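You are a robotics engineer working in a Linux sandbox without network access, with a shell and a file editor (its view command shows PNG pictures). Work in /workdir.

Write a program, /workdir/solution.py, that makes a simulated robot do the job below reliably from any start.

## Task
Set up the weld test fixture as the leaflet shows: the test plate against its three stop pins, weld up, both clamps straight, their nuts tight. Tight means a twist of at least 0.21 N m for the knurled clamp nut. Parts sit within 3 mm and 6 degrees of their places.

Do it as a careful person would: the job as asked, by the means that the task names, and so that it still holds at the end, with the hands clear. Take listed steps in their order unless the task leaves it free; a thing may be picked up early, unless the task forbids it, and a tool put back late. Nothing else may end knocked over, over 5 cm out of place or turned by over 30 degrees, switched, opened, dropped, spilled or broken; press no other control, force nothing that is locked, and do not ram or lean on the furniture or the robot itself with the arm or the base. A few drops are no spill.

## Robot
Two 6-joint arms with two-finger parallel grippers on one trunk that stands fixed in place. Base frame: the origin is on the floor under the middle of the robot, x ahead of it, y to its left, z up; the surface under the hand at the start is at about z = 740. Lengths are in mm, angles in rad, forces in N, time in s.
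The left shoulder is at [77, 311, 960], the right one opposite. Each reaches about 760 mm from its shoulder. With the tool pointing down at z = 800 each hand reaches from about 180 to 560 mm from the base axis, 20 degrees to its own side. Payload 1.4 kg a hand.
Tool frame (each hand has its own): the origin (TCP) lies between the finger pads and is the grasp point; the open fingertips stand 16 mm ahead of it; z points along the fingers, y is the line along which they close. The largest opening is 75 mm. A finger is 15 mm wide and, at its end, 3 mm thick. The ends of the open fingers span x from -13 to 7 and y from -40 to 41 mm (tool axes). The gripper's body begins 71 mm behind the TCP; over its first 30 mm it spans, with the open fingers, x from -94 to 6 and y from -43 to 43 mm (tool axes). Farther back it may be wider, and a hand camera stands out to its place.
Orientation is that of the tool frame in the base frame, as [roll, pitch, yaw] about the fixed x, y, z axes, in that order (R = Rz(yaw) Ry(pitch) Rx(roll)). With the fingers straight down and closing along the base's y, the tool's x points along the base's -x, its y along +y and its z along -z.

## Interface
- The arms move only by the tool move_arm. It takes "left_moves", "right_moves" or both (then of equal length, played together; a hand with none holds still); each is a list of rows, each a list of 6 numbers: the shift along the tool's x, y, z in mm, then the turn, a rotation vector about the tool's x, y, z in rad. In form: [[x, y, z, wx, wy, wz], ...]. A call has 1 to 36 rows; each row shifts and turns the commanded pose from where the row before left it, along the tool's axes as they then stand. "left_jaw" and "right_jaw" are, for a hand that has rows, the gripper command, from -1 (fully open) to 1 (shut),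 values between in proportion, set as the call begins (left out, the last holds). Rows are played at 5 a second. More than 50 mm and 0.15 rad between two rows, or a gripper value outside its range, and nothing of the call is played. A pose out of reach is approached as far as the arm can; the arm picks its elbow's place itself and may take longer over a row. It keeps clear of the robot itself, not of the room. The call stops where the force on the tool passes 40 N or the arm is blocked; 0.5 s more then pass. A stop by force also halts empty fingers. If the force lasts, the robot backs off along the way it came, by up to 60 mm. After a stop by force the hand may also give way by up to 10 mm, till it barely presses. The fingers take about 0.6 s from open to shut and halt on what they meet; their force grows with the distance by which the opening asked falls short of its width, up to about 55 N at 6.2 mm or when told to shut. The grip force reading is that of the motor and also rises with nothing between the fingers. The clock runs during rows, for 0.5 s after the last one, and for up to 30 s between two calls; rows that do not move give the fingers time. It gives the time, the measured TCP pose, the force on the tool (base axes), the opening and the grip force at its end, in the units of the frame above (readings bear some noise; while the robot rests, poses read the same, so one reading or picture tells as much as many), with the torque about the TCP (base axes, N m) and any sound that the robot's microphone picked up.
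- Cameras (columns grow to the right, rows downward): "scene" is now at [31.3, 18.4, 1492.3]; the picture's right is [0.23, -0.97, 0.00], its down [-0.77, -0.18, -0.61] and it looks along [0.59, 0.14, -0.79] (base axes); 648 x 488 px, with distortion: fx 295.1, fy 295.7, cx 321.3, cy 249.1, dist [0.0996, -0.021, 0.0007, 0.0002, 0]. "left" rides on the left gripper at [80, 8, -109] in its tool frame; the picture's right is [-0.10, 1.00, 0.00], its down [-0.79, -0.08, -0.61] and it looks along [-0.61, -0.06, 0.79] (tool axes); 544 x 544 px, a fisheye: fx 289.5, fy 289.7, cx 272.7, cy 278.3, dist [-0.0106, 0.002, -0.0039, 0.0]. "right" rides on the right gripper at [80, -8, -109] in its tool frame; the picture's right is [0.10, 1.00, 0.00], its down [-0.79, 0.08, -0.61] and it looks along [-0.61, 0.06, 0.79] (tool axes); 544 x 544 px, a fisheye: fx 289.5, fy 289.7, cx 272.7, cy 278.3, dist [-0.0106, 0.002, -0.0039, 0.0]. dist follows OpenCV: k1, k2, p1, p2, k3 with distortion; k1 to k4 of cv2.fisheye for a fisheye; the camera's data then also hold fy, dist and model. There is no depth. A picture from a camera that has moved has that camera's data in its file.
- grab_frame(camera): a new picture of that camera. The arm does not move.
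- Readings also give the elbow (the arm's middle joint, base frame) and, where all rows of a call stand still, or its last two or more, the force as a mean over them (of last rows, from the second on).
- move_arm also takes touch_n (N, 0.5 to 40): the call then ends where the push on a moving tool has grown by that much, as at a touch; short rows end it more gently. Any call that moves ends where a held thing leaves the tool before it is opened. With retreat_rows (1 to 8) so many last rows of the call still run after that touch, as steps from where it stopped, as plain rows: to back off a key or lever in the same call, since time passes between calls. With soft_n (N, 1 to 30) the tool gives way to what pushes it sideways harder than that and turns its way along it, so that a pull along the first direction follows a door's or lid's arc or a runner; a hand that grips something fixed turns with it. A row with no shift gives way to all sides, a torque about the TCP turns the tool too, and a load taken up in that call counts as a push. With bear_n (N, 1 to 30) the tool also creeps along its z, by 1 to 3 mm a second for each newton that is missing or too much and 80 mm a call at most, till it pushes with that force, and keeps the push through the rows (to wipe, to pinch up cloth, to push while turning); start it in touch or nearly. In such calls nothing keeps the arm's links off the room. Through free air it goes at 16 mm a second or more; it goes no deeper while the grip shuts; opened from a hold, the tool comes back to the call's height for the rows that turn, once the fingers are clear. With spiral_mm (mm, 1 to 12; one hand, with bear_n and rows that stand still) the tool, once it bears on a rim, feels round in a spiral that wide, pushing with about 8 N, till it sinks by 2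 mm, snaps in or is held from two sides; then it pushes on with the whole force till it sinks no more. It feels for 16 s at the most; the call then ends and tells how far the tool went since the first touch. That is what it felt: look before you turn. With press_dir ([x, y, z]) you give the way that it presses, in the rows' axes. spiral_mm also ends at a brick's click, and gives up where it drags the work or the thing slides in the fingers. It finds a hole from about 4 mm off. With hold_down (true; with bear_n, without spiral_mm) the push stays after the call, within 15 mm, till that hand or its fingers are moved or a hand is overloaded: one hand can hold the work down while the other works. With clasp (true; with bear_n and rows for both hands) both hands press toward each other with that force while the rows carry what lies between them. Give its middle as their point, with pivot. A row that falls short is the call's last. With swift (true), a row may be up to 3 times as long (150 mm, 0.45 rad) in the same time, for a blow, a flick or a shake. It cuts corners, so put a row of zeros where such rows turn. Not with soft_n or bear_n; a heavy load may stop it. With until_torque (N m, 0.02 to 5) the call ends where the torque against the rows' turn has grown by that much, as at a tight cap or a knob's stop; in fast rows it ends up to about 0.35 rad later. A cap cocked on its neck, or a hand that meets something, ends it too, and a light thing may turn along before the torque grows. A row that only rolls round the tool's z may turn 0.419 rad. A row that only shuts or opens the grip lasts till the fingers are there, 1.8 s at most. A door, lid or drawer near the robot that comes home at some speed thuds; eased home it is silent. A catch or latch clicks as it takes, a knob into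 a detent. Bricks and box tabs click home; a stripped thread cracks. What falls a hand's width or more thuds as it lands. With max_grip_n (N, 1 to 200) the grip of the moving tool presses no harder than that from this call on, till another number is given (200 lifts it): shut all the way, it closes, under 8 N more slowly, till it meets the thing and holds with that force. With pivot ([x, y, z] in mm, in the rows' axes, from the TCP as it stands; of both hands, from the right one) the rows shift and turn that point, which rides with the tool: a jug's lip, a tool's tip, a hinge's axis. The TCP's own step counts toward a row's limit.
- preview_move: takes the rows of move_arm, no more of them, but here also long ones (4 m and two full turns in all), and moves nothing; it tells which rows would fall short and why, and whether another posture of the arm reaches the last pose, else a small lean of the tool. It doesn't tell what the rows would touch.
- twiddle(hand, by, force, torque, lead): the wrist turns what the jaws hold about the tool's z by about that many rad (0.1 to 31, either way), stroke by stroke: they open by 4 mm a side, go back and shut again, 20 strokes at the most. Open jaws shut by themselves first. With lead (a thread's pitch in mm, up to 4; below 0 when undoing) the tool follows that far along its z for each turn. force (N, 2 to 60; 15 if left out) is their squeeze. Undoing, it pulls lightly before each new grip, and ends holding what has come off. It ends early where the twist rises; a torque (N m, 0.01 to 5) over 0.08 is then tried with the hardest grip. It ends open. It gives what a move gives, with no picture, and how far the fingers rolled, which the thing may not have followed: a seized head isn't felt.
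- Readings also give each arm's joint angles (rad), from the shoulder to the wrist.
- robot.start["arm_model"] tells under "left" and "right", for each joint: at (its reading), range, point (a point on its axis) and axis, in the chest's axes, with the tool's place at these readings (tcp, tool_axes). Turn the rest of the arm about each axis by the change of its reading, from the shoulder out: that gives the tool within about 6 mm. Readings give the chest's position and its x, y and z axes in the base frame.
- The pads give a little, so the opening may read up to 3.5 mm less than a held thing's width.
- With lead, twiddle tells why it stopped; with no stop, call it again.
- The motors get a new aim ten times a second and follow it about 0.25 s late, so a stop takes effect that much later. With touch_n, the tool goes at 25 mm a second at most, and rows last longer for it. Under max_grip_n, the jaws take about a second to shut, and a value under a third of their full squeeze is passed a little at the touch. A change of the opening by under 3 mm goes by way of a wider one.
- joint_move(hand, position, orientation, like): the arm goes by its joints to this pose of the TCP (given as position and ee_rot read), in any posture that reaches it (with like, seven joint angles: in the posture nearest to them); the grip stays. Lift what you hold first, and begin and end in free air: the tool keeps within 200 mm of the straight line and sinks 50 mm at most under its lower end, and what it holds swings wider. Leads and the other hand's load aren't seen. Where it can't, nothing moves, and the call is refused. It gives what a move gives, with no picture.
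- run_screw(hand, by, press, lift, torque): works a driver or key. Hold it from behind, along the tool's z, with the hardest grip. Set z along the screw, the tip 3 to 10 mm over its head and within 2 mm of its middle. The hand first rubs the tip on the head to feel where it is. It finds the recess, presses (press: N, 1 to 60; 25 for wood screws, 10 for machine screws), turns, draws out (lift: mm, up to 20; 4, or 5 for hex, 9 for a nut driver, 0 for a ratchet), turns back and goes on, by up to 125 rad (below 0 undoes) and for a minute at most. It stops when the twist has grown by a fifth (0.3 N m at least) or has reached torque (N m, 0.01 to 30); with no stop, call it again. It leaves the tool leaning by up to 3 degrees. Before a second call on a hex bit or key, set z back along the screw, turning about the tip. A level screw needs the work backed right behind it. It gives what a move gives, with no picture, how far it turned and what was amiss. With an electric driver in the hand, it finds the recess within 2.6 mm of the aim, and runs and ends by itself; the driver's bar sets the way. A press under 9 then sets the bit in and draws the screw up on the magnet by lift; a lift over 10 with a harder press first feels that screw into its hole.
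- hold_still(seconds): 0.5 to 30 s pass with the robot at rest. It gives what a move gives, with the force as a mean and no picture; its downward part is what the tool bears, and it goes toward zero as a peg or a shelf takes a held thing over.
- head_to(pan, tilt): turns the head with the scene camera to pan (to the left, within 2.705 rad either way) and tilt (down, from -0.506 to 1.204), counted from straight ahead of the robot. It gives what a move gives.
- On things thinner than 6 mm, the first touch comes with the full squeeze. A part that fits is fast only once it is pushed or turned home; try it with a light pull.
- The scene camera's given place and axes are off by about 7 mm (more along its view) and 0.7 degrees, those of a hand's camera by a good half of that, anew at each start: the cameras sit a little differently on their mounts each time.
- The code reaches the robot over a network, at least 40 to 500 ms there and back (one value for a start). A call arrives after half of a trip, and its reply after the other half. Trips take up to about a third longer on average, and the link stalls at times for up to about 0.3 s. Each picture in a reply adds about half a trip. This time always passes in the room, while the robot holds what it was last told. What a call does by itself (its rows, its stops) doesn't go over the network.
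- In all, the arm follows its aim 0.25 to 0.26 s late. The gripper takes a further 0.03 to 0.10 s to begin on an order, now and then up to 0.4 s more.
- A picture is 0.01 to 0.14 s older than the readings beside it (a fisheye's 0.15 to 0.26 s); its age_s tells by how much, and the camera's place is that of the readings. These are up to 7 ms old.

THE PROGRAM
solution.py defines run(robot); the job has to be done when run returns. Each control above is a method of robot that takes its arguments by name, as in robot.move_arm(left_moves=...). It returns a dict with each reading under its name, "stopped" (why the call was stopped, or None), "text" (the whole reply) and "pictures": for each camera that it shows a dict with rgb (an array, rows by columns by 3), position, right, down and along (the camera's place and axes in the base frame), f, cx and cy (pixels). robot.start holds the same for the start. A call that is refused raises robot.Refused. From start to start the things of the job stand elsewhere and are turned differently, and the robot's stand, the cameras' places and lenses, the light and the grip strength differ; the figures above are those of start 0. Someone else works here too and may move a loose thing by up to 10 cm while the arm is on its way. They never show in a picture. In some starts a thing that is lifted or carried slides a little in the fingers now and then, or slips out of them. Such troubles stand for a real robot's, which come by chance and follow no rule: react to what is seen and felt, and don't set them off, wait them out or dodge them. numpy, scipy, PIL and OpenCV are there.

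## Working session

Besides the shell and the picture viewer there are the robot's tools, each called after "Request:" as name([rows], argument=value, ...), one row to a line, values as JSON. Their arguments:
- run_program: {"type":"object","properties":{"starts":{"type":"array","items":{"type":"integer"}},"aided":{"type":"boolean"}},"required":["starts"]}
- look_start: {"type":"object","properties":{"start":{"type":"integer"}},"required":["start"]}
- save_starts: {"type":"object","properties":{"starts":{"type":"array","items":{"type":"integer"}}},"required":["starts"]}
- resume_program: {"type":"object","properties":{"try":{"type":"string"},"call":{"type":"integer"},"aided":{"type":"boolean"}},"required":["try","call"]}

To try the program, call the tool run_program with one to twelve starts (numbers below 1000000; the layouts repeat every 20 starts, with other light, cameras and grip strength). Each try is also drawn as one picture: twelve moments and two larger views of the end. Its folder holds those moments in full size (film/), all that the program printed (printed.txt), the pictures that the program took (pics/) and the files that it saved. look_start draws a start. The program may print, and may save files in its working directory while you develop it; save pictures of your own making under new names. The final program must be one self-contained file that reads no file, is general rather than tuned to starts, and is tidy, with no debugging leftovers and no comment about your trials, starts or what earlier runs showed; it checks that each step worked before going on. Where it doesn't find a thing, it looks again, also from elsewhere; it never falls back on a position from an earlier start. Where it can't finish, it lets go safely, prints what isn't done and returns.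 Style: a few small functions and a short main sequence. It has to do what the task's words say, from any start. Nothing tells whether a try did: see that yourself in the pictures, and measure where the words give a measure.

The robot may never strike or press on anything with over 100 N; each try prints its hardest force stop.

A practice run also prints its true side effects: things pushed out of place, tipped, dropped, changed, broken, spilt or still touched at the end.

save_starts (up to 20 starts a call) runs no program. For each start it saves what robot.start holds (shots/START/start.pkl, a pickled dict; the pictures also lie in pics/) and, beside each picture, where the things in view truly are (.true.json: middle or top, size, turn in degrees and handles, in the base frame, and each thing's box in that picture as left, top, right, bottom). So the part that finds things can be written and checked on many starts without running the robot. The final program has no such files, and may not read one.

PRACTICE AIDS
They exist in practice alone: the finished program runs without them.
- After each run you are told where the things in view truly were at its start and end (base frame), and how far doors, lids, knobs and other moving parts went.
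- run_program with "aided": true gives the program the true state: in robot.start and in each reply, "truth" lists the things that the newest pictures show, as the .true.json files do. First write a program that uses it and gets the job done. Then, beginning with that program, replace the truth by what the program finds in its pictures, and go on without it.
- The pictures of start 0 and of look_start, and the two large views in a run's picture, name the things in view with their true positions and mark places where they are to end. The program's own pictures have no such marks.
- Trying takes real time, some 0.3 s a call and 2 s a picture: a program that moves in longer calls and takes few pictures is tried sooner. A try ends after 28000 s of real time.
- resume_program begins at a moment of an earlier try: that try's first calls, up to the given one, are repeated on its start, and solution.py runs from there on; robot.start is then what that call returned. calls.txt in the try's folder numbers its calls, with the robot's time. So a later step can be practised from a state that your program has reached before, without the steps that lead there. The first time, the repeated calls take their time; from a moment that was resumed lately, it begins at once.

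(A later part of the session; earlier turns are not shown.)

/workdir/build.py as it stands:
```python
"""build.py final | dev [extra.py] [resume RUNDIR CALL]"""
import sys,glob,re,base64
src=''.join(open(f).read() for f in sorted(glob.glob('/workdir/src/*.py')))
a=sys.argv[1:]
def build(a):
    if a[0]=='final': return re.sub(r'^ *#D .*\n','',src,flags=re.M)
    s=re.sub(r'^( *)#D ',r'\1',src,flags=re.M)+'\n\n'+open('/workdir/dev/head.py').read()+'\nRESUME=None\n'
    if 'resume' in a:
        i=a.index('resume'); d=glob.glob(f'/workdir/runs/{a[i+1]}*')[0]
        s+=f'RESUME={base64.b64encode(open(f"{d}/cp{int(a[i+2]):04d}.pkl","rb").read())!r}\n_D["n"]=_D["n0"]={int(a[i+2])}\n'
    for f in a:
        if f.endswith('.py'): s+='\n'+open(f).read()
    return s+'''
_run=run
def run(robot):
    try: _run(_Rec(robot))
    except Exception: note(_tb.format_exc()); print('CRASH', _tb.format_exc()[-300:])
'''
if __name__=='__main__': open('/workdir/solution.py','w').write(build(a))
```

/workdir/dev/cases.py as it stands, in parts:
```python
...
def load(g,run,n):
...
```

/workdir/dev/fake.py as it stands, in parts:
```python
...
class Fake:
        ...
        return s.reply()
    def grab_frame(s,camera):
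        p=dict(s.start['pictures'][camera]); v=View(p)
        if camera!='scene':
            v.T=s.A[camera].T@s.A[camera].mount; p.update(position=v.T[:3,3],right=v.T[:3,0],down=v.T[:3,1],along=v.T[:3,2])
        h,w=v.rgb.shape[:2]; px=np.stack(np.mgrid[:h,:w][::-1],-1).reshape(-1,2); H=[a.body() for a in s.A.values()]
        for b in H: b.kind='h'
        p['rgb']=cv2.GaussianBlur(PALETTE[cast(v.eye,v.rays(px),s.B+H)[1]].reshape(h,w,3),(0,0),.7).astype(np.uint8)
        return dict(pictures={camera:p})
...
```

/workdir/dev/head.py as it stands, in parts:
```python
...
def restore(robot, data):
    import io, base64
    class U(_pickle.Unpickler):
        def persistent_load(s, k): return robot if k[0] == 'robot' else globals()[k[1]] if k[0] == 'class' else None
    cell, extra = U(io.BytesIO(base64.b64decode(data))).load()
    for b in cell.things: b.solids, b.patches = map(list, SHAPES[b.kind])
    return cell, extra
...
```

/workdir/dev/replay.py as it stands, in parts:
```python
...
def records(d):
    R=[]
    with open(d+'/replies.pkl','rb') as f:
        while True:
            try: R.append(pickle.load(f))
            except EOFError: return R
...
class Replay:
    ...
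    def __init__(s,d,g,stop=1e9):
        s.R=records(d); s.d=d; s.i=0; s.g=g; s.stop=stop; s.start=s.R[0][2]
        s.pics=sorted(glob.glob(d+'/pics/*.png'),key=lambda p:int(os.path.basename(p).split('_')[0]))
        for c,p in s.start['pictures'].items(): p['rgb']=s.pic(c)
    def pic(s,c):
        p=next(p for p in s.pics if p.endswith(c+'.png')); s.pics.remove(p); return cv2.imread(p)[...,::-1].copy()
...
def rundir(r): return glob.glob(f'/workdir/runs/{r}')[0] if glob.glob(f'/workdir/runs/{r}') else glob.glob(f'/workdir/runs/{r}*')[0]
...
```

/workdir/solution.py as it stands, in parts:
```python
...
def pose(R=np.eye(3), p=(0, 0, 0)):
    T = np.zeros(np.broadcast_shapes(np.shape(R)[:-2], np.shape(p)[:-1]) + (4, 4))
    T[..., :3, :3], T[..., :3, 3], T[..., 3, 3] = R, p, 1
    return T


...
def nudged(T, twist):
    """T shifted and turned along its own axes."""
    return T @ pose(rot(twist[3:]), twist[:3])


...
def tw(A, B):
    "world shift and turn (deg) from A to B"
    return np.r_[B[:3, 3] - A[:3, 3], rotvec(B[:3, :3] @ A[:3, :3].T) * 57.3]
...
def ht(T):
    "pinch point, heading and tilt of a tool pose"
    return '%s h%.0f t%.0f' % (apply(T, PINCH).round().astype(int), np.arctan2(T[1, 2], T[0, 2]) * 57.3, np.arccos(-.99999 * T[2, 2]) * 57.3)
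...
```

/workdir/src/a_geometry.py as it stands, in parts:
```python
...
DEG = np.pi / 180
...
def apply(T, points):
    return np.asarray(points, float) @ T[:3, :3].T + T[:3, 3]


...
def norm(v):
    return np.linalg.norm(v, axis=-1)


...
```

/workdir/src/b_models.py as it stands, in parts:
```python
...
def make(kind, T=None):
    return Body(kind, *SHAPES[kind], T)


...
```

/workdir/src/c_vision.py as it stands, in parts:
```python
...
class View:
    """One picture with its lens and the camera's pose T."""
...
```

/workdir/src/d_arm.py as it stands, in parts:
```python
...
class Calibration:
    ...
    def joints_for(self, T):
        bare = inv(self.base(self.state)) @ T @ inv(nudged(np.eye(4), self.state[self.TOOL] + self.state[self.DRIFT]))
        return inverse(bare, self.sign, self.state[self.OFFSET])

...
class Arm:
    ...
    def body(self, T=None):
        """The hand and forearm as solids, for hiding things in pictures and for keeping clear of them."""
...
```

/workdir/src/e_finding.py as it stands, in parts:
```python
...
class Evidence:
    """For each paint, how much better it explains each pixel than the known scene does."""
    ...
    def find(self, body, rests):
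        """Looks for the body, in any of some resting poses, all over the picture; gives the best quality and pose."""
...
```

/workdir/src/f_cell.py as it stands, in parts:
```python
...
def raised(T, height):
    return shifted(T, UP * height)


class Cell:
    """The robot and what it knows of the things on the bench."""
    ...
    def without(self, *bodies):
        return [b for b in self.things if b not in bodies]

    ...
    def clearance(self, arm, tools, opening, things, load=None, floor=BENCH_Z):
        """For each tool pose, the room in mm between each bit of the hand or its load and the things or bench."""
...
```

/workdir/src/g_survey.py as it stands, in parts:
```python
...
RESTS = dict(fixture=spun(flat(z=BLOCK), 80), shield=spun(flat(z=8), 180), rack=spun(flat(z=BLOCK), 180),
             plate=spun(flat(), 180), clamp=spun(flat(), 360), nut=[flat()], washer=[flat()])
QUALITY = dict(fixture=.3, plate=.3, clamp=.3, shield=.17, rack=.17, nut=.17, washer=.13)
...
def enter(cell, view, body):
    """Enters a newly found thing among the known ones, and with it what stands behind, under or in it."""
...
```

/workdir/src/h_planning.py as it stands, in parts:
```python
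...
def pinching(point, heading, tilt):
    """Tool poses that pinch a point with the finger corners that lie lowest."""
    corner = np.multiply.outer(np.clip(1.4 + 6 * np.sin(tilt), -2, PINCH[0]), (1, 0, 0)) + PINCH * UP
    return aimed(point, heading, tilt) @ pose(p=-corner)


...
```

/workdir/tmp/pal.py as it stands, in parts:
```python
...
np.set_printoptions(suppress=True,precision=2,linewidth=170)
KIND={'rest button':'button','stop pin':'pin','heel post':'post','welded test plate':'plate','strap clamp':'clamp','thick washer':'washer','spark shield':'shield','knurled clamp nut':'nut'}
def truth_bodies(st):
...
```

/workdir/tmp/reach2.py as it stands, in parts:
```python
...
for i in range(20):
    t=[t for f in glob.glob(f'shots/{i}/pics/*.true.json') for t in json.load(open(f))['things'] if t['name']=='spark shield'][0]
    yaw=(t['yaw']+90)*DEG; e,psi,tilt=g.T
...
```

```bash
cd /workdir && cat > tmp/cmd.py <<'E'
"""pure integration of rows vs readings; prints joint-space command minus reading"""
import sys; sys.path.insert(0,'/workdir/dev')
from replay import *
g={}; exec(open('/workdir/solution.py').read(),g); globals().update({k:v for k,v in g.items() if not k.startswith('__')})
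run,side,lo,hi=sys.argv[1],sys.argv[2],int(sys.argv[3]),int(sys.argv[4]); sign=1 if side=='left' else -1
R=records(rundir(run))
rd=lambda r: pose(Rotation.from_euler('xyz',r[side+'_ee_rot']).as_matrix(),r[side+'_position'])
C=rd(R[0][2])
for i,(n,k,r) in enumerate(R):
    if side+'_moves' in k:
        for row in k[side+'_moves']: C=nudged(C,np.array(row))
        if r['stopped']: C=rd(r)
        if lo<=i<=hi: print(i,len(k[side+'_moves']),ht(rd(r)),tw(C,rd(r)),np.round(r[side+'_joint angles'],2).tolist(), [l for l in r['text'].split('\n') if ':' not in l[:22]][:2])
E
python3 tmp/cmd.py 012_start31 right 765 805; python3 tmp/cmd.py 012_start37 right 800 840
```

```text
771 2 [577 -74 849] h13 t44 [ 1.2  1.6  2.6 -0.  -0.5 -0.4] [0.45, 0.71, 0.0, 1.47, 0.21, 1.72, 0.14] ["right joints allow a turn about the tool's z of: [1.92, -2.269]"]
772 18 [ 626 -214  874] h-56 t63 [ 0.2  1.8  3.9  0.1 -0.8 -0.4] [0.39, 1.05, 0.0, 0.86, 0.85, 2.63, 1.1] ["right joints allow a turn about the tool's z of: [0.873, -0.524]"]
775 5 [ 624 -211  835] h-56 t63 [ 0.8  0.8  4.4  0.  -0.7 -0.1] [0.4, 1.09, 0.0, 0.93, 0.74, 2.63, 1.12] ["right joints allow a turn about the tool's z of: [0.873, -0.698]"]
778 5 [ 623 -211  812] h-56 t63 [-0.1  0.8  3.6  0.1 -0.6 -0.2] [0.4, 1.12, 0.0, 0.96, 0.69, 2.63, 1.12] ["right joints allow a turn about the tool's z of: [0.873, -0.873]"]
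779 2 [ 623 -211  809] h-56 t63 [ 0.7  1.   4.6  0.1 -0.9 -0.3] [0.4, 1.12, 0.0, 0.97, 0.67, 2.63, 1.12] ["right joints allow a turn about the tool's z of: [0.873, -0.873]"]
780 1 [ 623 -210  809] h-56 t63 [ 0.7  1.   4.5  0.1 -0.9 -0.2] [0.4, 1.12, 0.0, 0.97, 0.67, 2.63, 1.12] ["right joints allow a turn about the tool's z of: [0.873, -0.873]"]
781 1 [ 623 -210  809] h-56 t63 [ 0.6  1.   4.5  0.1 -0.9 -0.2] [0.4, 1.13, 0.0, 0.97, 0.67, 2.63, 1.12] ["right joints allow a turn about the tool's z of: [0.873, -0.873]"]
782 3 [ 626 -209  808] h-55 t63 [ 3.2  2.1  4.2  0.4 -1.5 -0.2] [0.4, 1.13, 0.0, 0.96, 0.67, 2.63, 1.12] ["right joints allow a turn about the tool's z of: [0.873, -0.873]"]
783 9 [ 627 -207  836] h-55 t63 [-0.9  2.1 -1.1  0.4  0.1 -0.4] [0.4, 1.11, 0.0, 0.89, 0.77, 2.62, 1.13] ["right joints allow a turn about the tool's z of: [0.873, -0.698]"]
785 36 [ 576 -112  967] h61 t37 [-1.9  0.4  0.8 -0.5 -0.1 -0.5] [0.25, 0.92, 0.0, 0.55, 1.19, 1.12, -0.61] ["right joints allow a turn about the tool's z of: [0.349, -1.396]"]
786 19 [629 -55 844] h83 t61 [-0.5 -0.9  0.8 -0.8  0.1 -0.8] [0.21, 1.18, 0.0, 0.73, 0.7, 0.6, -1.2] ["right joints allow a turn about the tool's z of: [0.349, -0.698]"]
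792 7 [633 -55 833] h82 t64 [ 0.3  0.5  1.2 -0.6 -0.2 -0.6] [0.2, 1.17, 0.0, 0.83, 0.55, 0.56, -1.16] ["right joints allow a turn about the tool's z of: [0.524, -0.873]"]
796 7 [635 -53 827] h82 t65 [ 3.1  1.   4.9 -0.3 -1.  -0.6] [0.2, 1.18, 0.0, 0.85, 0.51, 0.55, -1.16] ["right joints allow a turn about the tool's z of: [0.524, -0.873]"]
797 8 [636 -62 825] h81 t64 [ 6.9  0.5  2.8 -0.7 -1.9 -0.6] [0.18, 1.16, 0.0, 0.88, 0.5, 0.55, -1.19] ["right joints allow a turn about the tool's z of: [0.524, -0.873]"]
798 6 [633 -58 825] h81 t62 [ 5.9 -0.7  3.5 -0.7 -2.  -0.5] [0.2, 1.16, 0.0, 0.86, 0.55, 0.59, -1.21] ["right joints allow a turn about the tool's z of: [0.524, -0.873]"]
799 8 [633 -58 825] h82 t62 [ 5.7 -0.2  3.8 -0.9 -1.9 -1. ] [0.2, 1.18, 0.0, 0.82, 0.59, 0.58, -1.23] ["right joints allow a turn about the tool's z of: [0.349, -0.698]"]
803 3 [629 -57 825] h83 t62 [ 1.9  0.7  3.5 -0.4 -1.  -0.6] [0.2, 1.18, 0.0, 0.83, 0.6, 0.57, -1.23] ["right joints allow a turn about the tool's z of: [0.349, -0.698]"]
804 17 [647 -54 822] h80 t69 [ 0.3  1.5  3.7 -0.1 -0.7 -0.2] [0.17, 1.28, 0.0, 0.73, 0.41, 0.5, -0.76] ["right joints allow a turn about the tool's z of: [0.349, -1.222]"]
806 2 [570 -67 856] h23 t43 [-0.   2.8  2.1  0.2 -0.3 -0.1] [0.43, 0.69, 0.0, 1.48, 0.23, 1.6, 0.04] ["right joints allow a turn about the tool's z of: [1.92, -2.094]"]
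807 17 [ 641 -354  872] h62 t71 [ 1.3  1.2  0.5  0.1 -0.1 -0.1] [-0.36, 1.15, 0.0, 0.74, 0.86, 0.36, -1.21] ["right joints allow a turn about the tool's z of: [0.349, -0.698]"]
810 4 [ 642 -340  833] h62 t71 [ 0.7  2.   3.   0.2 -0.2  0. ] [-0.33, 1.18, 0.0, 0.86, 0.71, 0.36, -1.18] ["right joints allow a turn about the tool's z of: [0.524, -0.873]"]
813 5 [ 640 -344  811] h62 t71 [ 1.3  3.3  2.4  0.2 -0.3 -0.1] [-0.34, 1.2, 0.0, 0.9, 0.64, 0.36, -1.18] ["right joints allow a turn about the tool's z of: [0.524, -0.873]"]
814 2 [ 641 -346  807] h62 t71 [ 1.7  3.3  2.2  0.2 -0.3  0.1] [-0.34, 1.21, 0.0, 0.89, 0.64, 0.36, -1.19] ["right joints allow a turn about the tool's z of: [0.524, -0.873]"]
815 1 [ 641 -346  807] h62 t71 [ 1.7  3.2  2.3  0.2 -0.3  0.1] [-0.34, 1.21, 0.0, 0.89, 0.64, 0.36, -1.19] ["right joints allow a turn about the tool's z of: [0.524, -0.873]"]
816 1 [ 641 -346  807] h62 t71 [ 1.8  3.2  2.3  0.2 -0.2  0.1] [-0.34, 1.21, 0.0, 0.89, 0.64, 0.36, -1.19] ["right joints allow a turn about the tool's z of: [0.524, -0.873]"]
817 3 [ 643 -347  807] h62 t71 [ 4.3  2.1  2.4 -0.4 -1.7  0.2] [-0.34, 1.21, 0.0, 0.9, 0.62, 0.36, -1.2] ["right joints allow a turn about the tool's z of: [0.524, -0.873]"]
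818 8 [ 644 -346  835] h61 t70 [ 0.5  2.5 -1.5 -0.3  0.4 -0.1] [-0.34, 1.16, 0.0, 0.89, 0.67, 0.38, -1.18] ["right joints allow a turn about the tool's z of: [0.524, -0.873]"]
819 20 [627 -53 853] h87 t71 [ 0.2  1.5  1.4 -0.3 -0.1 -0.2] [0.17, 1.21, 0.0, 0.74, 0.62, 0.4, -1.14] ["right joints allow a turn about the tool's z of: [0.349, -0.873]"]
824 7 [630 -44 840] h86 t73 [ 1.6  0.9  0.3 -0.4 -0.  -0.3] [0.18, 1.21, 0.0, 0.82, 0.44, 0.39, -1.05] ["right joints allow a turn about the tool's z of: [0.524, -1.047]"]
828 6 [631 -45 837] h86 t74 [ 2.3  2.5  6.   0.5 -0.5  0.3] [0.17, 1.22, 0.0, 0.82, 0.42, 0.37, -1.06] ["right joints allow a turn about the tool's z of: [0.524, -0.873]"]
829 7 [628 -52 838] h86 t74 [ 2.3  5.3  7.2  1.1 -1.4  0.9] [0.16, 1.2, 0.0, 0.87, 0.42, 0.35, -1.09] ["right joints allow a turn about the tool's z of: [0.524, -0.873]"]
830 6 [627 -49 837] h86 t72 [ 2.1  2.4  6.6  1.2 -1.1  0.5] [0.17, 1.2, 0.0, 0.85, 0.47, 0.39, -1.11] ["right joints allow a turn about the tool's z of: [0.524, -0.873]"]
831 11 [627 -48 836] h87 t72 [ 2.9  3.2  6.4  0.7 -1.   0.4] [0.18, 1.24, 0.0, 0.76, 0.56, 0.38, -1.16] ["right joints allow a turn about the tool's z of: [0.349, -0.873]"]
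835 3 [627 -48 837] h87 t72 [ 3.2  2.9  6.8  0.7 -1.1  0.3] [0.17, 1.24, 0.0, 0.76, 0.56, 0.38, -1.16] ["right joints allow a turn about the tool's z of: [0.349, -0.873]"]
836 10 [636 -54 829] h84 t74 [-0.1  3.8  2.8  0.4 -0.4  0.2] [0.16, 1.24, 0.0, 0.83, 0.34, 0.39, -0.84] ["right joints allow a turn about the tool's z of: [0.524, -1.222]"]
839 3 [638 -55 831] h84 t74 [ 1.3  3.   4.4  0.4 -0.6  0.1] [0.15, 1.24, 0.0, 0.81, 0.35, 0.39, -0.84] ["right joints allow a turn about the tool's z of: [0.524, -1.222]"]
840 5 [640 -53 865] h84 t74 [ 1.9  3.2  1.5  0.4 -0.5  0.2] [0.16, 1.2, 0.0, 0.78, 0.41, 0.38, -0.83] ["right joints allow a turn about the tool's z of: [0.349, -1.222]"]
```

```bash
cd /workdir && for s in 25 36 38 34; do echo "== $s"; f=runs/012_start$s/log.txt; grep leaflet $f | head -1; n=$(grep -n "STEP" $f | tail -1 | cut -d: -f1); tail -n +${n:-1} $f | grep -v -E "travel|watch| look|presence|short|CHECKP" | head -7 | cut -c1-190; done; grep -h -A0 " drag " runs/012*/log.txt runs/010*/log.txt | cut -c1-80 | awk '!s[int($3)]++'; rm -f tmp/a.png; python3 dev/pics.py 012_start25:2:324:180:340 012_start36:2:324:180:340 012_start38:2:324:180:340 012_start34:2:324:180:340 012_start34:4:324:180:340
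```

```text
== 25
3   leaflet [182.6  40.5 -22.   -0.    0.    0.1]
292 STEP plate [ 0.  0. 14.]
292   drag 48.08095523131558 [0 0 4] h30 t54
292 TROUBLE the plate is out of reach ['do_step', 'set_plate', 'bring', 'drag_nearer']
303   refit plate 0.91/101 [ 3.1 -1.8 -1.4 -0.   0.  -0.4] [645.2 369.7 738.6]
303   drag 261.74202034243945 [0 0 4] h30 t57
303 TROUBLE the plate is out of reach ['do_step', 'set_plate', 'bring', 'drag_nearer']
309   refit plate 0.91/102 [ 0.6 -0.3 -0.2 -0.   0.  -0. ] [645.8 369.3 738.5]
== 36
3   leaflet [184.4 -86.3 -22.    0.    0.    0.2]
292 STEP plate [ 0.  0. 14.]
292   drag 167.54703272997295 [0 0 4] h30 t57
292 TROUBLE the plate is out of reach ['do_step', 'set_plate', 'bring', 'drag_nearer']
304   refit plate 0.95/102 [-0.1 -0.  -1.2 -0.   0.  -0. ] [684.3 268.8 738.8]
304   drag 198.91679275543237 [0 0 4] h30 t57
304 TROUBLE the plate is out of reach ['do_step', 'set_plate', 'bring', 'drag_nearer']
310   refit plate 0.95/100 [ 1.3 -0.8  0.1  0.   0.  -0.4] [685.5 267.9 739. ]
== 38
2   leaflet [153.4 108.9 -22.    0.   -0.   -5.5]
687 STEP nut [  0. -78.  46.]
687   drag 36.25452581005872 [-6  0 11] h0 t33
687 TROUBLE the nut is out of reach ['do_step', 'set_round', 'bring', 'drag_nearer']
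695   refit nut 0.71/58 [ 0.8 -1.7  0.   0.  -0.   0. ] [ 685.8 -234.5  740. ]
695   drag 35.96695502241457 [-6  0 11] h0 t33
695 TROUBLE the nut is out of reach ['do_step', 'set_round', 'bring', 'drag_nearer']
701   refit nut 0.86/55 [-0.3  0.3  0.  -0.  -0.  -0. ] [ 685.5 -234.2  740.1]
== 34
3   leaflet [ 317.2 -105.2  -22.     0.     0.    -0.2]
3   find fixture [('0.64', array([566.,   4.]))]
3   leaflet [ 317.2 -105.2  -22.     0.     0.    -0.2]
3   find shield []
3   find rack [('0.32', array([416., 258.])), ('0.30', array([415., 254.])), ('0.26', array([788.,   7.])), ('0.35', array([ 804., -104.]))]
5   find shield []
7   find shield []
284   drag 3.3470512645488024 [0 0 4] h18 t48
--
292   drag 48.08095523131558 [0 0 4] h30 t54
303   drag 261.74202034243945 [0 0 4] h30 t57
309   drag 267.0138880391074 [0 0 4] h30 t57
317   drag 278.92379091039743 [0 0 4] h30 t57
323   drag 274.1925648584778 [0 0 4] h30 t57
287   drag 2.7045030917465622 [0 0 4] h-12 t39
292   drag 167.54703272997295 [0 0 4] h30 t57
304   drag 198.91679275543237 [0 0 4] h30 t57
310   drag 195.44959023988255 [0 0 4] h30 t57
322   drag 196.1859161612906 [0 0 4] h30 t57
687   drag 36.25452581005872 [-6  0 11] h0 t33
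695   drag 35.96695502241457 [-6  0 11] h0 t33
707   drag 34.34192357721493 [-6  0 11] h0 t33
317   drag 7.379261261392416 [0 0 4] h30 t48
282   drag 18.9622894213554 [ 4 -3  6] h-30 t18
299   drag 9.286113538959992 [0 0 5] h-30 t39
```

View /workdir/tmp/a.png

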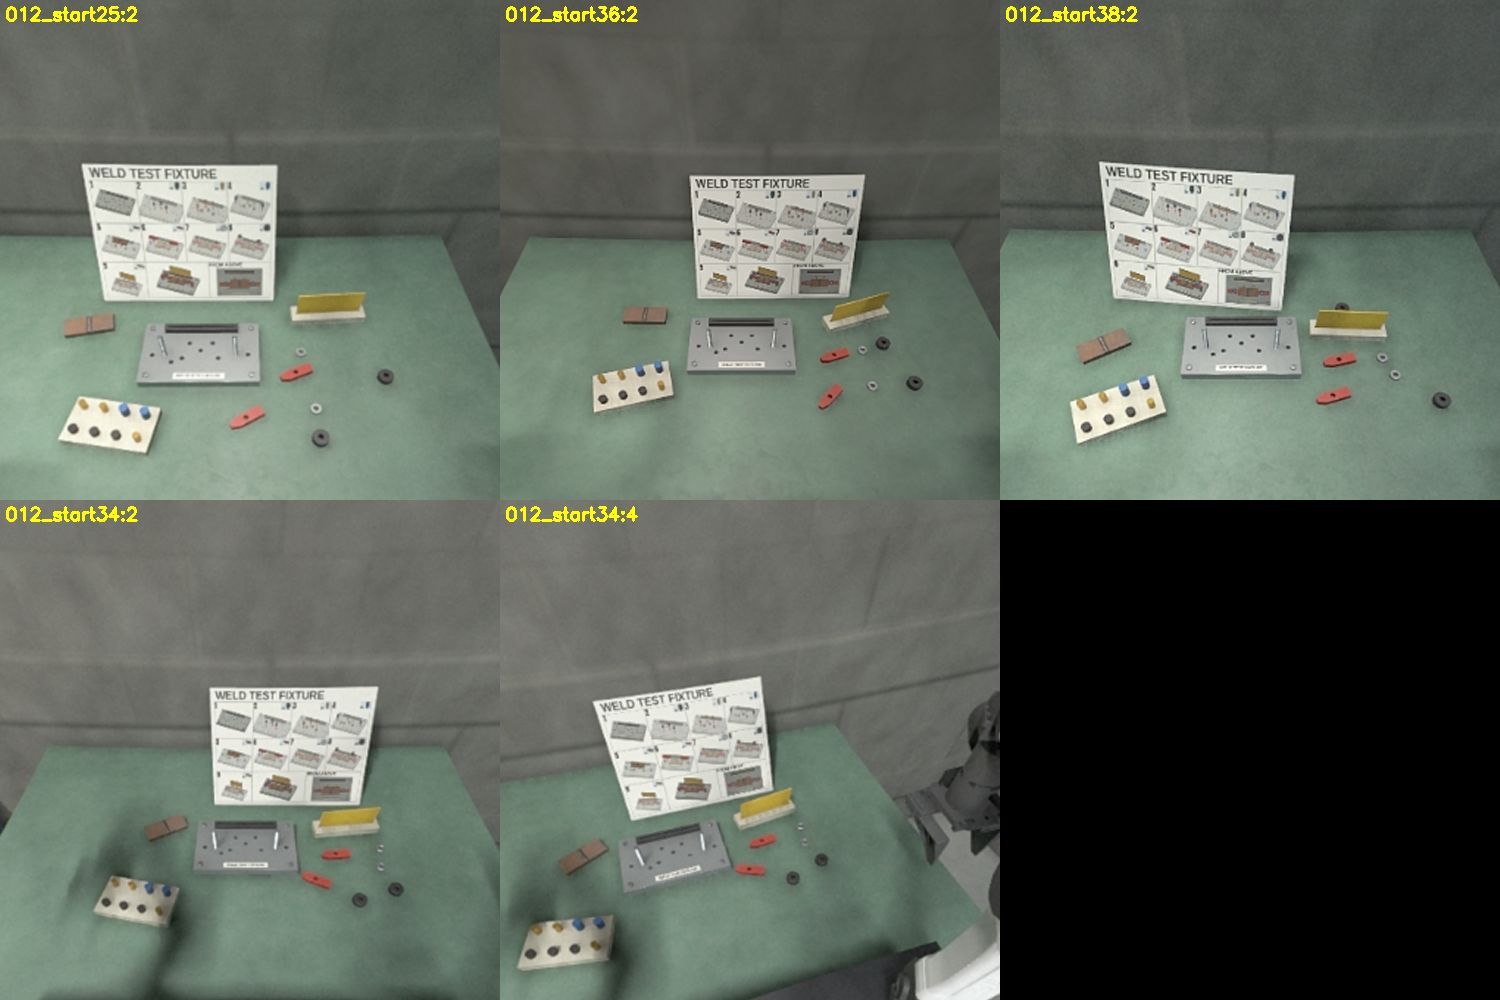

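Request:
save_starts(starts=[1000,1001,1002,1003,1004,1005,1006,1007,1008,1009,1010,1011,1012,1013,1014,1015,1016,1017,1018,1019])

```text
shots/1000: start.pkl, pics/000_scene.true.json, pics/000_right.true.json, pics/000_left.true.json
shots/1001: start.pkl, pics/000_scene.true.json, pics/000_right.true.json, pics/000_left.true.json
shots/1002: start.pkl, pics/000_scene.true.json, pics/000_right.true.json, pics/000_left.true.json
shots/1003: start.pkl, pics/000_scene.true.json, pics/000_right.true.json, pics/000_left.true.json
shots/1004: start.pkl, pics/000_scene.true.json, pics/000_right.true.json, pics/000_left.true.json
shots/1005: start.pkl, pics/000_scene.true.json, pics/000_right.true.json, pics/000_left.true.json
shots/1006: start.pkl, pics/000_scene.true.json, pics/000_right.true.json, pics/000_left.true.json
shots/1007: start.pkl, pics/000_scene.true.json, pics/000_right.true.json, pics/000_left.true.json
shots/1008: start.pkl, pics/000_scene.true.json, pics/000_right.true.json, pics/000_left.true.json
shots/1009: start.pkl, pics/000_scene.true.json, pics/000_right.true.json, pics/000_left.true.json
shots/1010: start.pkl, pics/000_scene.true.json, pics/000_right.true.json, pics/000_left.true.json
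shots/1011: start.pkl, pics/000_scene.true.json, pics/000_right.true.json, pics/000_left.true.json
shots/1012: start.pkl, pics/000_scene.true.json, pics/000_right.true.json, pics/000_left.true.json
shots/1013: start.pkl, pics/000_scene.true.json, pics/000_right.true.json, pics/000_left.true.json
shots/1014: start.pkl, pics/000_scene.true.json, pics/000_right.true.json, pics/000_left.true.json
shots/1015: start.pkl, pics/000_scene.true.json, pics/000_right.true.json, pics/000_left.true.json
shots/1016: start.pkl, pics/000_scene.true.json, pics/000_right.true.json, pics/000_left.true.json
shots/1017: start.pkl, pics/000_scene.true.json, pics/000_right.true.json, pics/000_left.true.json
shots/1018: start.pkl, pics/000_scene.true.json, pics/000_right.true.json, pics/000_left.true.json
shots/1019: start.pkl, pics/000_scene.true.json, pics/000_right.true.json, pics/000_left.true.json
```

```bash
cd /workdir && cat tmp/tsurvey.py; cat dev/cases.py; cat > dev/env.py <<'E'
"""from env import * : current dev build as globals; cp(run,call) restores a cell"""
import sys,glob,base64,os; sys.path.insert(0,'/workdir'); sys.path.insert(0,'/workdir/dev')
import build as _b
G={'__name__':'sol'}; exec(_b.build(['dev']),G); G['_D'].update(replay=True,log=sys.stdout)
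globals().update({k:v for k,v in G.items() if not k.startswith('__')})
def cps(run): return sorted(glob.glob(f'/workdir/runs/{run}/cp*.pkl'))
def cp(run,i=-1): return restore(None,base64.b64encode(open(cps(run)[i],'rb').read()))[0]
E
cat > tmp/t1.py <<'E'
import sys; sys.path.insert(0,'/workdir/dev')
from env import *
cell=cp('012_start38'); part=next(b for b in cell.without(*cell.placed) if b.kind=='nut'); arm=cell.right; things=cell.without(part)
print(part.T[:3,3],[ (b.kind,b.T[:3,3]) for b in things if b.kind in('shield','stand','fixture')], arm.calibration.state[:9]*np.r_[[57]*6,1,1,1])
for h in range(-60,61,10):
    row=[]
    for t in range(27,61,3):
        T=pinching(apply(part.T,(0,0,11)),h*DEG,t*DEG); sp=arm.calibration.joints_for(T)[1]; sp2=arm.calibration.joints_for(raised(T,50))[1]
        room=cell.clearance(arm,T[None],44,things)[0]
        row.append('%4.0f%s'%(room.min(),' ' if sp2>-.11 else '^' if sp>-.11 else '*'))
    print('%4d'%h,*row)
E
python3 tmp/t1.py
```

```text
import sys,time; sys.path.insert(0,'dev')
from cases import *
g=source(); globals().update({k:v for k,v in g.items() if k[0]!='_'})
for run in sys.argv[1:]:
    C=pickle.load(open(f'tmp/cases/{run}.pkl','rb')); ns=[n for n in C if 'scene' in C[n]['path']]
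    true=C[min(n for n in C if n>70)]['things']
    cell,v=load(g,run,ns[1]); cell.things=cell.things[:1]; s=''; t0=time.time()
    for kind in 'fixture shield rack plate clamp clamp nut nut washer washer clamp nut washer button'.split():
        b=make(kind); q,b.T=Evidence(v,cell.things).find(b,RESTS.get(kind,[flat()]))
        if b.T is None: s+=f' {kind[:1]}-'; continue
        e=min(norm(b.T[:2,3]-T[:2,3]) for k,T in true if k==kind)
        s+=f' {kind[:1]}{q*100:.0f}/{e:.0f}'
        if e<12: enter(cell,v,b)
        if kind=='rack': s+=' '+''.join(p.kind[1] for p in cell.things[-8:])
    print(run,s,'%.0fs'%(time.time()-t0))
"""cases.py RUN... : stores each picture's calibrated view and the scene known then. load(run) rebuilds them with the present src."""
import sys; sys.path.insert(0,'/workdir/dev')
from replay import *
import replay as _r
def extract(run):
    out={}; last={}
    pic0=_r.Replay.pic
    def pic(s,c):
        last['p']=next(p for p in s.pics if p.endswith(c+'.png')); return pic0(s,c)
    _r.Replay.pic=pic
    def hook(g):
        for name in ('look','scene_picture'):
            def w(cell,*a,f=getattr(g['Cell'],name),**k):
                v=f(cell,*a,**k)
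                out[g['_D']['n']]=dict(path=last['p'],view={k:x for k,x in vars(v).items() if k not in('rgb','hands')},
                    arms=[(a.T,a.opening,a.mount) for a in cell.arms],things=[(b.kind,b.T) for b in cell.things])
                return v
            setattr(g['Cell'],name,w)
    replay(run,hook=hook); _r.Replay.pic=pic0
    pickle.dump(out,open(f'/workdir/tmp/cases/{run}.pkl','wb'))
def load(g,run,n):
    c=pickle.load(open(f'/workdir/tmp/cases/{run}.pkl','rb'))[n]
    v=object.__new__(g['View']); vars(v).update(c['view']); v.rgb=cv2.imread(c['path'])[...,::-1].astype(np.float32)
    cell=g['Cell'](type('r',(),dict(start=pickle.load(open('/workdir/shots/0/start.pkl','rb')))))
    for a,(a.T,a.opening,a.mount) in zip(cell.arms,c['arms']): pass
    v.hands=[a.body() for a in (cell.arms[::-1] if c['path'].endswith('right.png') else cell.arms)]
    cell.things=[g['make'](k,T) for k,T in c['things']]
    cell.fixture=next((b for b in cell.things if b.kind=='fixture'),None)
    return cell,v
def source():
    import build
    g={'__name__':'sol'}; exec(build.build(['dev']),g); g['_D'].update(replay=True,logname='/workdir/tmp/case.log'); return g
def overlay(g,v,b,size=250,w=None,text=''):
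    p=v.project(b.edges(v.eye)[0]); lo,hi=p.min(0),p.max(0); c=(lo+hi)/2; w=w or max((hi-lo).max()*1.7,50); sc=size/w
    M=np.array([[sc,0,size/2-c[0]*sc],[0,sc,size/2-c[1]*sc]]); im=cv2.warpAffine((v.rgb.clip(0)/255)**.75*255,M,(size,size),flags=cv2.INTER_CUBIC).clip(0,255).astype(np.uint8)
    for q in p: cv2.circle(im,tuple(np.round((M@np.r_[q,1])*16).astype(int)),12,(255,0,255),-1,cv2.LINE_AA,4)
    im=np.ascontiguousarray(im[::-1,::-1] if v.fisheye else im); cv2.putText(im,text,(3,14),0,.45,(255,255,0),1); return im
if __name__=='__main__':
    for r in sys.argv[1:]: extract(r)
[ 684.9 -232.8  740. ] [('fixture', array([564.6,  11.3, 762. ])), ('shield', array([ 621.1, -236.4,  748. ])), ('stand', array([ 621.1, -236.4,  762. ]))] [ 0.5 -0.9 -0.1  0.8  1.7  2.4  0.5  9.8  5.2]
 -60  -10*  -12*  -14*  -16*  -18*  -19*  -18*  -20*  -23*  -26*  -26*  -25*
 -50  -10*  -12*  -14*  -16*  -19*  -18*  -16*  -20*  -21*  -20   -24   -24 
 -40   -7*  -10*  -12*  -15*  -18*  -19*  -16   -20   -23   -26   -23   -21 
 -30   -3*   -6*   -9*  -12*  -15   -18   -19   -20   -23   -23   -26   -24 
 -20   -2*   -4*   -6*   -8^  -10   -13   -16   -20   -23   -24   -26   -23 
 -10   -0*   -4*   -6*   -8   -10   -13   -16   -20   -23   -22   -20   -19 
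   0    2*   -3*   -6^   -8   -10   -13   -16   -20   -23   -19   -18   -19 
  10   -2*   -4*   -6^   -8   -10   -13   -16   -20   -23   -26   -22   -19 
  20   -2*   -4*   -7*  -10   -13   -16   -19   -20   -23   -26   -24   -25 
  30   -5*   -8*  -11*  -14^  -17   -19   -17   -20   -23   -24   -22   -25 
  40   -9*  -11*  -14*  -16*  -18^  -18   -16   -20   -20   -23   -26   -25 
  50  -10*  -12*  -14*  -16*  -18*  -19*  -17   -20   -23   -22   -20   -19 
  60  -10*  -12*  -13*  -15*  -16*  -18*  -19*  -19*  -21*  -23   -25   -26 
```

```bash
cd /workdir && head -c 700 shots/1003/pics/000_scene.true.json; cat > tmp/ts.py <<'E'
"""survey on saved starts (number) or first scene picture of runs"""
import sys,json,pickle,time; sys.path.insert(0,'/workdir/dev')
from env import *
from replay import records,rundir
from cases import overlay
G['_D']['log']=open('/dev/null','w')
NAME=dict(button='rest button',plate='welded test plate',clamp='strap clamp',washer='thick washer',nut='knurled clamp nut',shield='spark shield',rack='pin rack')
def case(s):
    if s.isdigit():
        st=pickle.load(open(f'shots/{s}/start.pkl','rb')); pic=st['pictures']['scene']; lay=int(s)
    else:
        R=records(rundir(s)); st=R[0][2]; pic=next(r['pictures']['scene'] for n,k,r in R[1:] if n=='grab_frame')
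        ps=sorted(glob.glob(rundir(s)+'/pics/*scene.png')); i=sum('scene' in r['pictures'] for n,k,r in R[:next(j for j,x in enumerate(R) if x[0]=='grab_frame')])
        pic['rgb']=cv2.imread(ps[i])[...,::-1]
        for p in st['pictures'].values(): p['rgb']=pic['rgb']
        lay=int(s.split('start')[1])%20
    cell=Cell(type('r',(),dict(start=st))); v=View(pic); v.hands=[a.body() for a in cell.arms]
    true=json.load(open(f'shots/{lay}/pics/000_scene.true.json')); true=true if isinstance(true,list) else true['things']
    return cell,v,true
if __name__=='__main__':
  for s in sys.argv[1:]:
    cell,v,true=case(s); out=''
    for kind in 'fixture shield rack plate clamp clamp nut nut washer washer'.split():
        b=make(kind); q,b.T=Evidence(v,cell.things).find(b,RESTS[kind])
        if b.T is None: out+=f' {kind[:1]}-!!'; continue
        if kind=='fixture': off=b.T[:2,3]-(566,50*round(b.T[1,3]/50)); e=norm(off)*0
        else: e=min([norm(b.T[:2,3]-off-np.array(t.get('middle',t.get('top')))[:2]) for t in true if NAME[kind] in t['name']] or [-1])
        out+=f' {kind[:1]}{q*100:.0f}/{e:.0f}'+'!!'*int(e>20 or q<QUALITY[kind])
        if e<20: enter(cell,v,b)
        if kind=='fixture': out+=' L%.0f,%.0f,%.0f'%tuple(tw(b.T,cell.things[-1].T)[[0,1,5]])
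        if kind=='rack': p=''.join(p.kind[1] for p in cell.things[-8:]); out+='' if sorted(p)==sorted('uuuiiioo') else ' !!'+p
    print(s,out,flush=True)
E
(python3 tmp/ts.py 012_start34 $(seq 1000 1009) > tmp/o1 2>&1 & python3 tmp/ts.py $(seq 1010 1019) > tmp/o2 2>&1; wait); echo; cat tmp/o1 tmp/o2
```

```text
{"time_s": 0.0, "things": [{"name": "rest button", "centre": [470.0, 337.0, 763.0], "size": [18.0, 18.0, 26.0], "yaw": -125.0, "tilt": 0, "foot_top_z": [750.0, 776.0], "box": [211, 244, 219, 251]}, {"name": "rest button", "centre": [446.0, 303.0, 763.0], "size": [18.0, 18.0, 26.0], "yaw": -125.0, "tilt": 0, "foot_top_z": [750.0, 776.0], "box": [221, 251, 229, 259]}, {"name": "rest button", "centre": [422.0, 269.0, 763.0], "size": [18.0, 18.0, 26.0], "yaw": -125.0, "tilt": 0, "foot_top_z": [750.0, 776.0], "box": [231, 258, 238, 266]}, {"name": "stop pin", "centre": [397.0, 234.0, 767.0], "size": [14.0, 14.0, 35.0], "yaw": -125.0, "tilt": 0, "foot_top_z": [750.0, 785.0], "box": [241, 265, 247,
Traceback (most recent call last):
  File "/workdir/tmp/ts.py", line 27, in <module>
    else: e=min([norm(b.T[:2,3]-off-np.array(t.get('middle',t.get('top')))[:2]) for t in true if NAME[kind] in t['name']] or [-1])
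                                    ~~~~~~~~~~~~~~~~~~~~~~~~~~~~~~~~~~~~~~^^^^
IndexError: too many indices for array: array is 0-dimensional, but 1 were indexed
Traceback (most recent call last):
  File "/workdir/tmp/ts.py", line 27, in <module>
    else: e=min([norm(b.T[:2,3]-off-np.array(t.get('middle',t.get('top')))[:2]) for t in true if NAME[kind] in t['name']] or [-1])
                                    ~~~~~~~~~~~~~~~~~~~~~~~~~~~~~~~~~~~~~~^^^^
IndexError: too many indices for array: array is 0-dimensional, but 1 were indexed
```

```bash
cd /workdir && sed -i "s/t.get('middle',t.get('top'))/t['centre']/" tmp/ts.py && export OMP_NUM_THREADS=1 OPENBLAS_NUM_THREADS=1 && (python3 tmp/ts.py 012_start34 $(seq 1000 1009) > tmp/o1 2>&1 & python3 tmp/ts.py $(seq 1010 1019) > tmp/o2 2>&1; wait); echo; cat tmp/o1 tmp/o2
```

```text
012_start34  f63/0 L318,-106,-0 s-!! r34/-1 p85/1 c-!! c-!! n29/5 n-!! w22/305!! w22/305!!
1000  f67/0 L210,-49,-4 s40/46!! r33/-1 p76/50!! c64/50!! c64/50!! n37/50!! n37/50!! w32/52!! w32/52!!
1001  f52/0 L142,15,5 s-!! r25/-1 p-!! c62/5 c59/4 n22/4 n9/4!! w25/3 w11/55!!
1002  f33/0 L149,11,2 s-!! r46/-1 !!uuuuuiuu p-!! c63/3 c-!! n37/2 n11/84!! w12/137!! w12/137!!
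1003  f66/0 L163,-78,5 s-!! r38/-1 p74/3 c61/3 c-!! n62/3 n8/5!! w46/469!! w46/469!!
1004  f63/0 L339,-17,-4 s-!! r22/-1 p86/6 c-!! c-!! n29/281!! n29/281!! w37/7 w20/144!!
1005  f68/0 L201,36,-0 s40/4 r35/-1 p-!! c63/2 c61/3 n43/4 n31/4 w36/3 w28/2
1006  f54/0 L200,98,-2 s-!! r42/-1 p80/2 c60/4 c56/5 n17/63!! n17/63!! w30/4 w15/59!!
1007  f61/0 L146,-4,2 s40/3 r39/-1 p81/2 c65/3 c61/3 n40/2 n33/2 w35/1 w30/1
1008  f34/0 L184,7,0 s-!! r29/-1 !!uiuuuiuu p-!! c57/29!! c57/29!! n35/32!! n35/32!! w41/150!! w41/150!!
1009  f69/0 L317,60,-4 s38/50!! r32/-1 p81/52!! c62/47!! c62/47!! n32/39!! n32/39!! w30/194!! w30/194!!
1010  f62/0 L192,-47,-1 s-!! r30/-1 p71/6 c61/4 c-!! n-!! n-!! w42/7 w-!!
1011  f66/0 L195,11,2 s-!! r42/-1 p73/2 c58/6 c56/7 n21/78!! n21/78!! w28/303!! w28/303!!
1012  f65/0 L225,-12,-5 s-!! r46/-1 p72/5 c62/3 c-!! n47/5 n13/190!! w38/5 w-!!
1013  f59/0 L177,45,-3 s24/51!! r39/-1 p71/50!! c56/50!! c56/50!! n40/48!! n40/48!! w35/48!! w35/48!!
1014  f28/0!! L180,-65,-0 s-!! r36/-1 !!uiuuuuuu p-!! c-!! c-!! n21/2 n13/336!! w33/542!! w33/542!!
1015  f64/0 L193,100,-4 s-!! r39/-1 p77/2 c58/2 c-!! n11/67!! n11/67!! w55/2 w11/89!!
1016  f63/0 L174,-90,0 s34/6 r38/-1 p82/3 c66/7 c54/7 n41/9 n38/9 w38/8 w21/8
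1017  f66/0 L207,-27,-2 s-!! r31/-1 p76/8 c66/3 c59/6 n16/3!! n1/25!! w18/15 w3/350!!
1018  f46/0 L147,108,-5 s35/1 r21/-1 !!iiuuuouu p-!! c52/4 c51/3 n30/5 n-!! w14/648!! w14/648!!
1019  f69/0 L160,-98,2 s35/44!! r34/-1 p75/52!! c66/48!! c66/48!! n48/49!! n48/49!! w52/49!! w52/49!!
```

Request:
save_starts(starts=[1020,1021,1022,1023,1024,1025,1026,1027,1028,1029,1030,1031,1032,1033,1034,1035,1036,1037,1038,1039])

```text
shots/1020: start.pkl, pics/000_scene.true.json, pics/000_right.true.json, pics/000_left.true.json
shots/1021: start.pkl, pics/000_scene.true.json, pics/000_right.true.json, pics/000_left.true.json
shots/1022: start.pkl, pics/000_scene.true.json, pics/000_right.true.json, pics/000_left.true.json
shots/1023: start.pkl, pics/000_scene.true.json, pics/000_right.true.json, pics/000_left.true.json
shots/1024: start.pkl, pics/000_scene.true.json, pics/000_right.true.json, pics/000_left.true.json
shots/1025: start.pkl, pics/000_scene.true.json, pics/000_right.true.json, pics/000_left.true.json
shots/1026: start.pkl, pics/000_scene.true.json, pics/000_right.true.json, pics/000_left.true.json
shots/1027: start.pkl, pics/000_scene.true.json, pics/000_right.true.json, pics/000_left.true.json
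shots/1028: start.pkl, pics/000_scene.true.json, pics/000_right.true.json, pics/000_left.true.json
shots/1029: start.pkl, pics/000_scene.true.json, pics/000_right.true.json, pics/000_left.true.json
shots/1030: start.pkl, pics/000_scene.true.json, pics/000_right.true.json, pics/000_left.true.json
shots/1031: start.pkl, pics/000_scene.true.json, pics/000_right.true.json, pics/000_left.true.json
shots/1032: start.pkl, pics/000_scene.true.json, pics/000_right.true.json, pics/000_left.true.json
shots/1033: start.pkl, pics/000_scene.true.json, pics/000_right.true.json, pics/000_left.true.json
shots/1034: start.pkl, pics/000_scene.true.json, pics/000_right.true.json, pics/000_left.true.json
shots/1035: start.pkl, pics/000_scene.true.json, pics/000_right.true.json, pics/000_left.true.json
shots/1036: start.pkl, pics/000_scene.true.json, pics/000_right.true.json, pics/000_left.true.json
shots/1037: start.pkl, pics/000_scene.true.json, pics/000_right.true.json, pics/000_left.true.json
shots/1038: start.pkl, pics/000_scene.true.json, pics/000_right.true.json, pics/000_left.true.json
shots/1039: start.pkl, pics/000_scene.true.json, pics/000_right.true.json, pics/000_left.true.json
```

```bash
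cd /workdir && cat > tmp/t2.py <<'E'
import cv2,numpy as np,sys
ims=[]
for s in [1001,1002,1003,1004,1006,1008,1010,1011,1012,1014,1015,1017]:
    im=cv2.resize(cv2.imread(f'shots/{s}/pics/000_scene.png'),(432,325),interpolation=cv2.INTER_AREA); cv2.putText(im,str(s),(5,20),0,.6,(0,255,255),2); ims.append(im)
cv2.imwrite('tmp/a.png',np.vstack([np.hstack(ims[i:i+4]) for i in range(0,12,4)]))
E
rm -f tmp/a.png; python3 tmp/t2.py; grep -H "leaflet" runs/01[012]*/log.txt | awk '{print $1,$3,$4,$5,$NF}' | sed 's/runs.//;s/.log.txt//' | sort -t t -k3 -n | tr '\n' ';'
```

```text
010_start1:4 [152.2 -93.9 -22. 4.7];010_start3:2 [155.2 -80.6 -22. 5.5];010_start4:2 [180.5 -35.7 -22. -3.9];010_start5:3 [198.3 48.8 -22. ];010_start6:2 [213.2 107.5 -22. -2.4];010_start7:3 [158.1 0.9 -22. 1.1];011_start8:3 [154.9 80.3 -22. 0.6];011_start10:3 [197.1 -48. -22. -0.6];011_start11:2 [197.4 13.1 -22. 3.2];011_start12:4 [353.3 1.5 -22. -3.2];011_start14:2 [ 173.4 -116.7 0.2];010_start15:3 [188. 98.5 -22. -4.5];011_start16:3 [178. -91. -22. 0.8];011_start17:2 [180.4 -33.5 -22. -1.2];011_start18:3 [152.7 109.6 -22. -5.7];010_start19:2 [146.5 -99.7 -22. 0.2];011_start21:4 [160.3 -92.1 -22. 5.5];011_start22:4 [127.9 71. -22. 2.2];011_start23:2 [178.9 -75.7 -22. 6.7];012_start24:3 [173.3 -39.3 -22. -3.8];012_start25:3 [182.6 40.5 -22. 0.1];012_start28:4 [188.5 101.3 -22. 1.1];011_start29:2 [196. 45.2 -22. -4.5];012_start30:2 [213.3 -42.7 -22. -0.4];012_start31:2 [205. 13.3 -22. 3.1];012_start32:3 [327.7 7.4 -22. -4.7];012_start34:3 [ 317.2 -105.2 -0.2];012_start35:3 [188.6 99.2 -22. -4.3];012_start36:3 [184.4 -86.3 -22. 0.2];012_start37:3 [197. -39.6 -22. -1.3];012_start38:2 [153.4 108.9 -22. -5.5];012_start43:2 [167.7 -77.4 -22. 5.9];
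```

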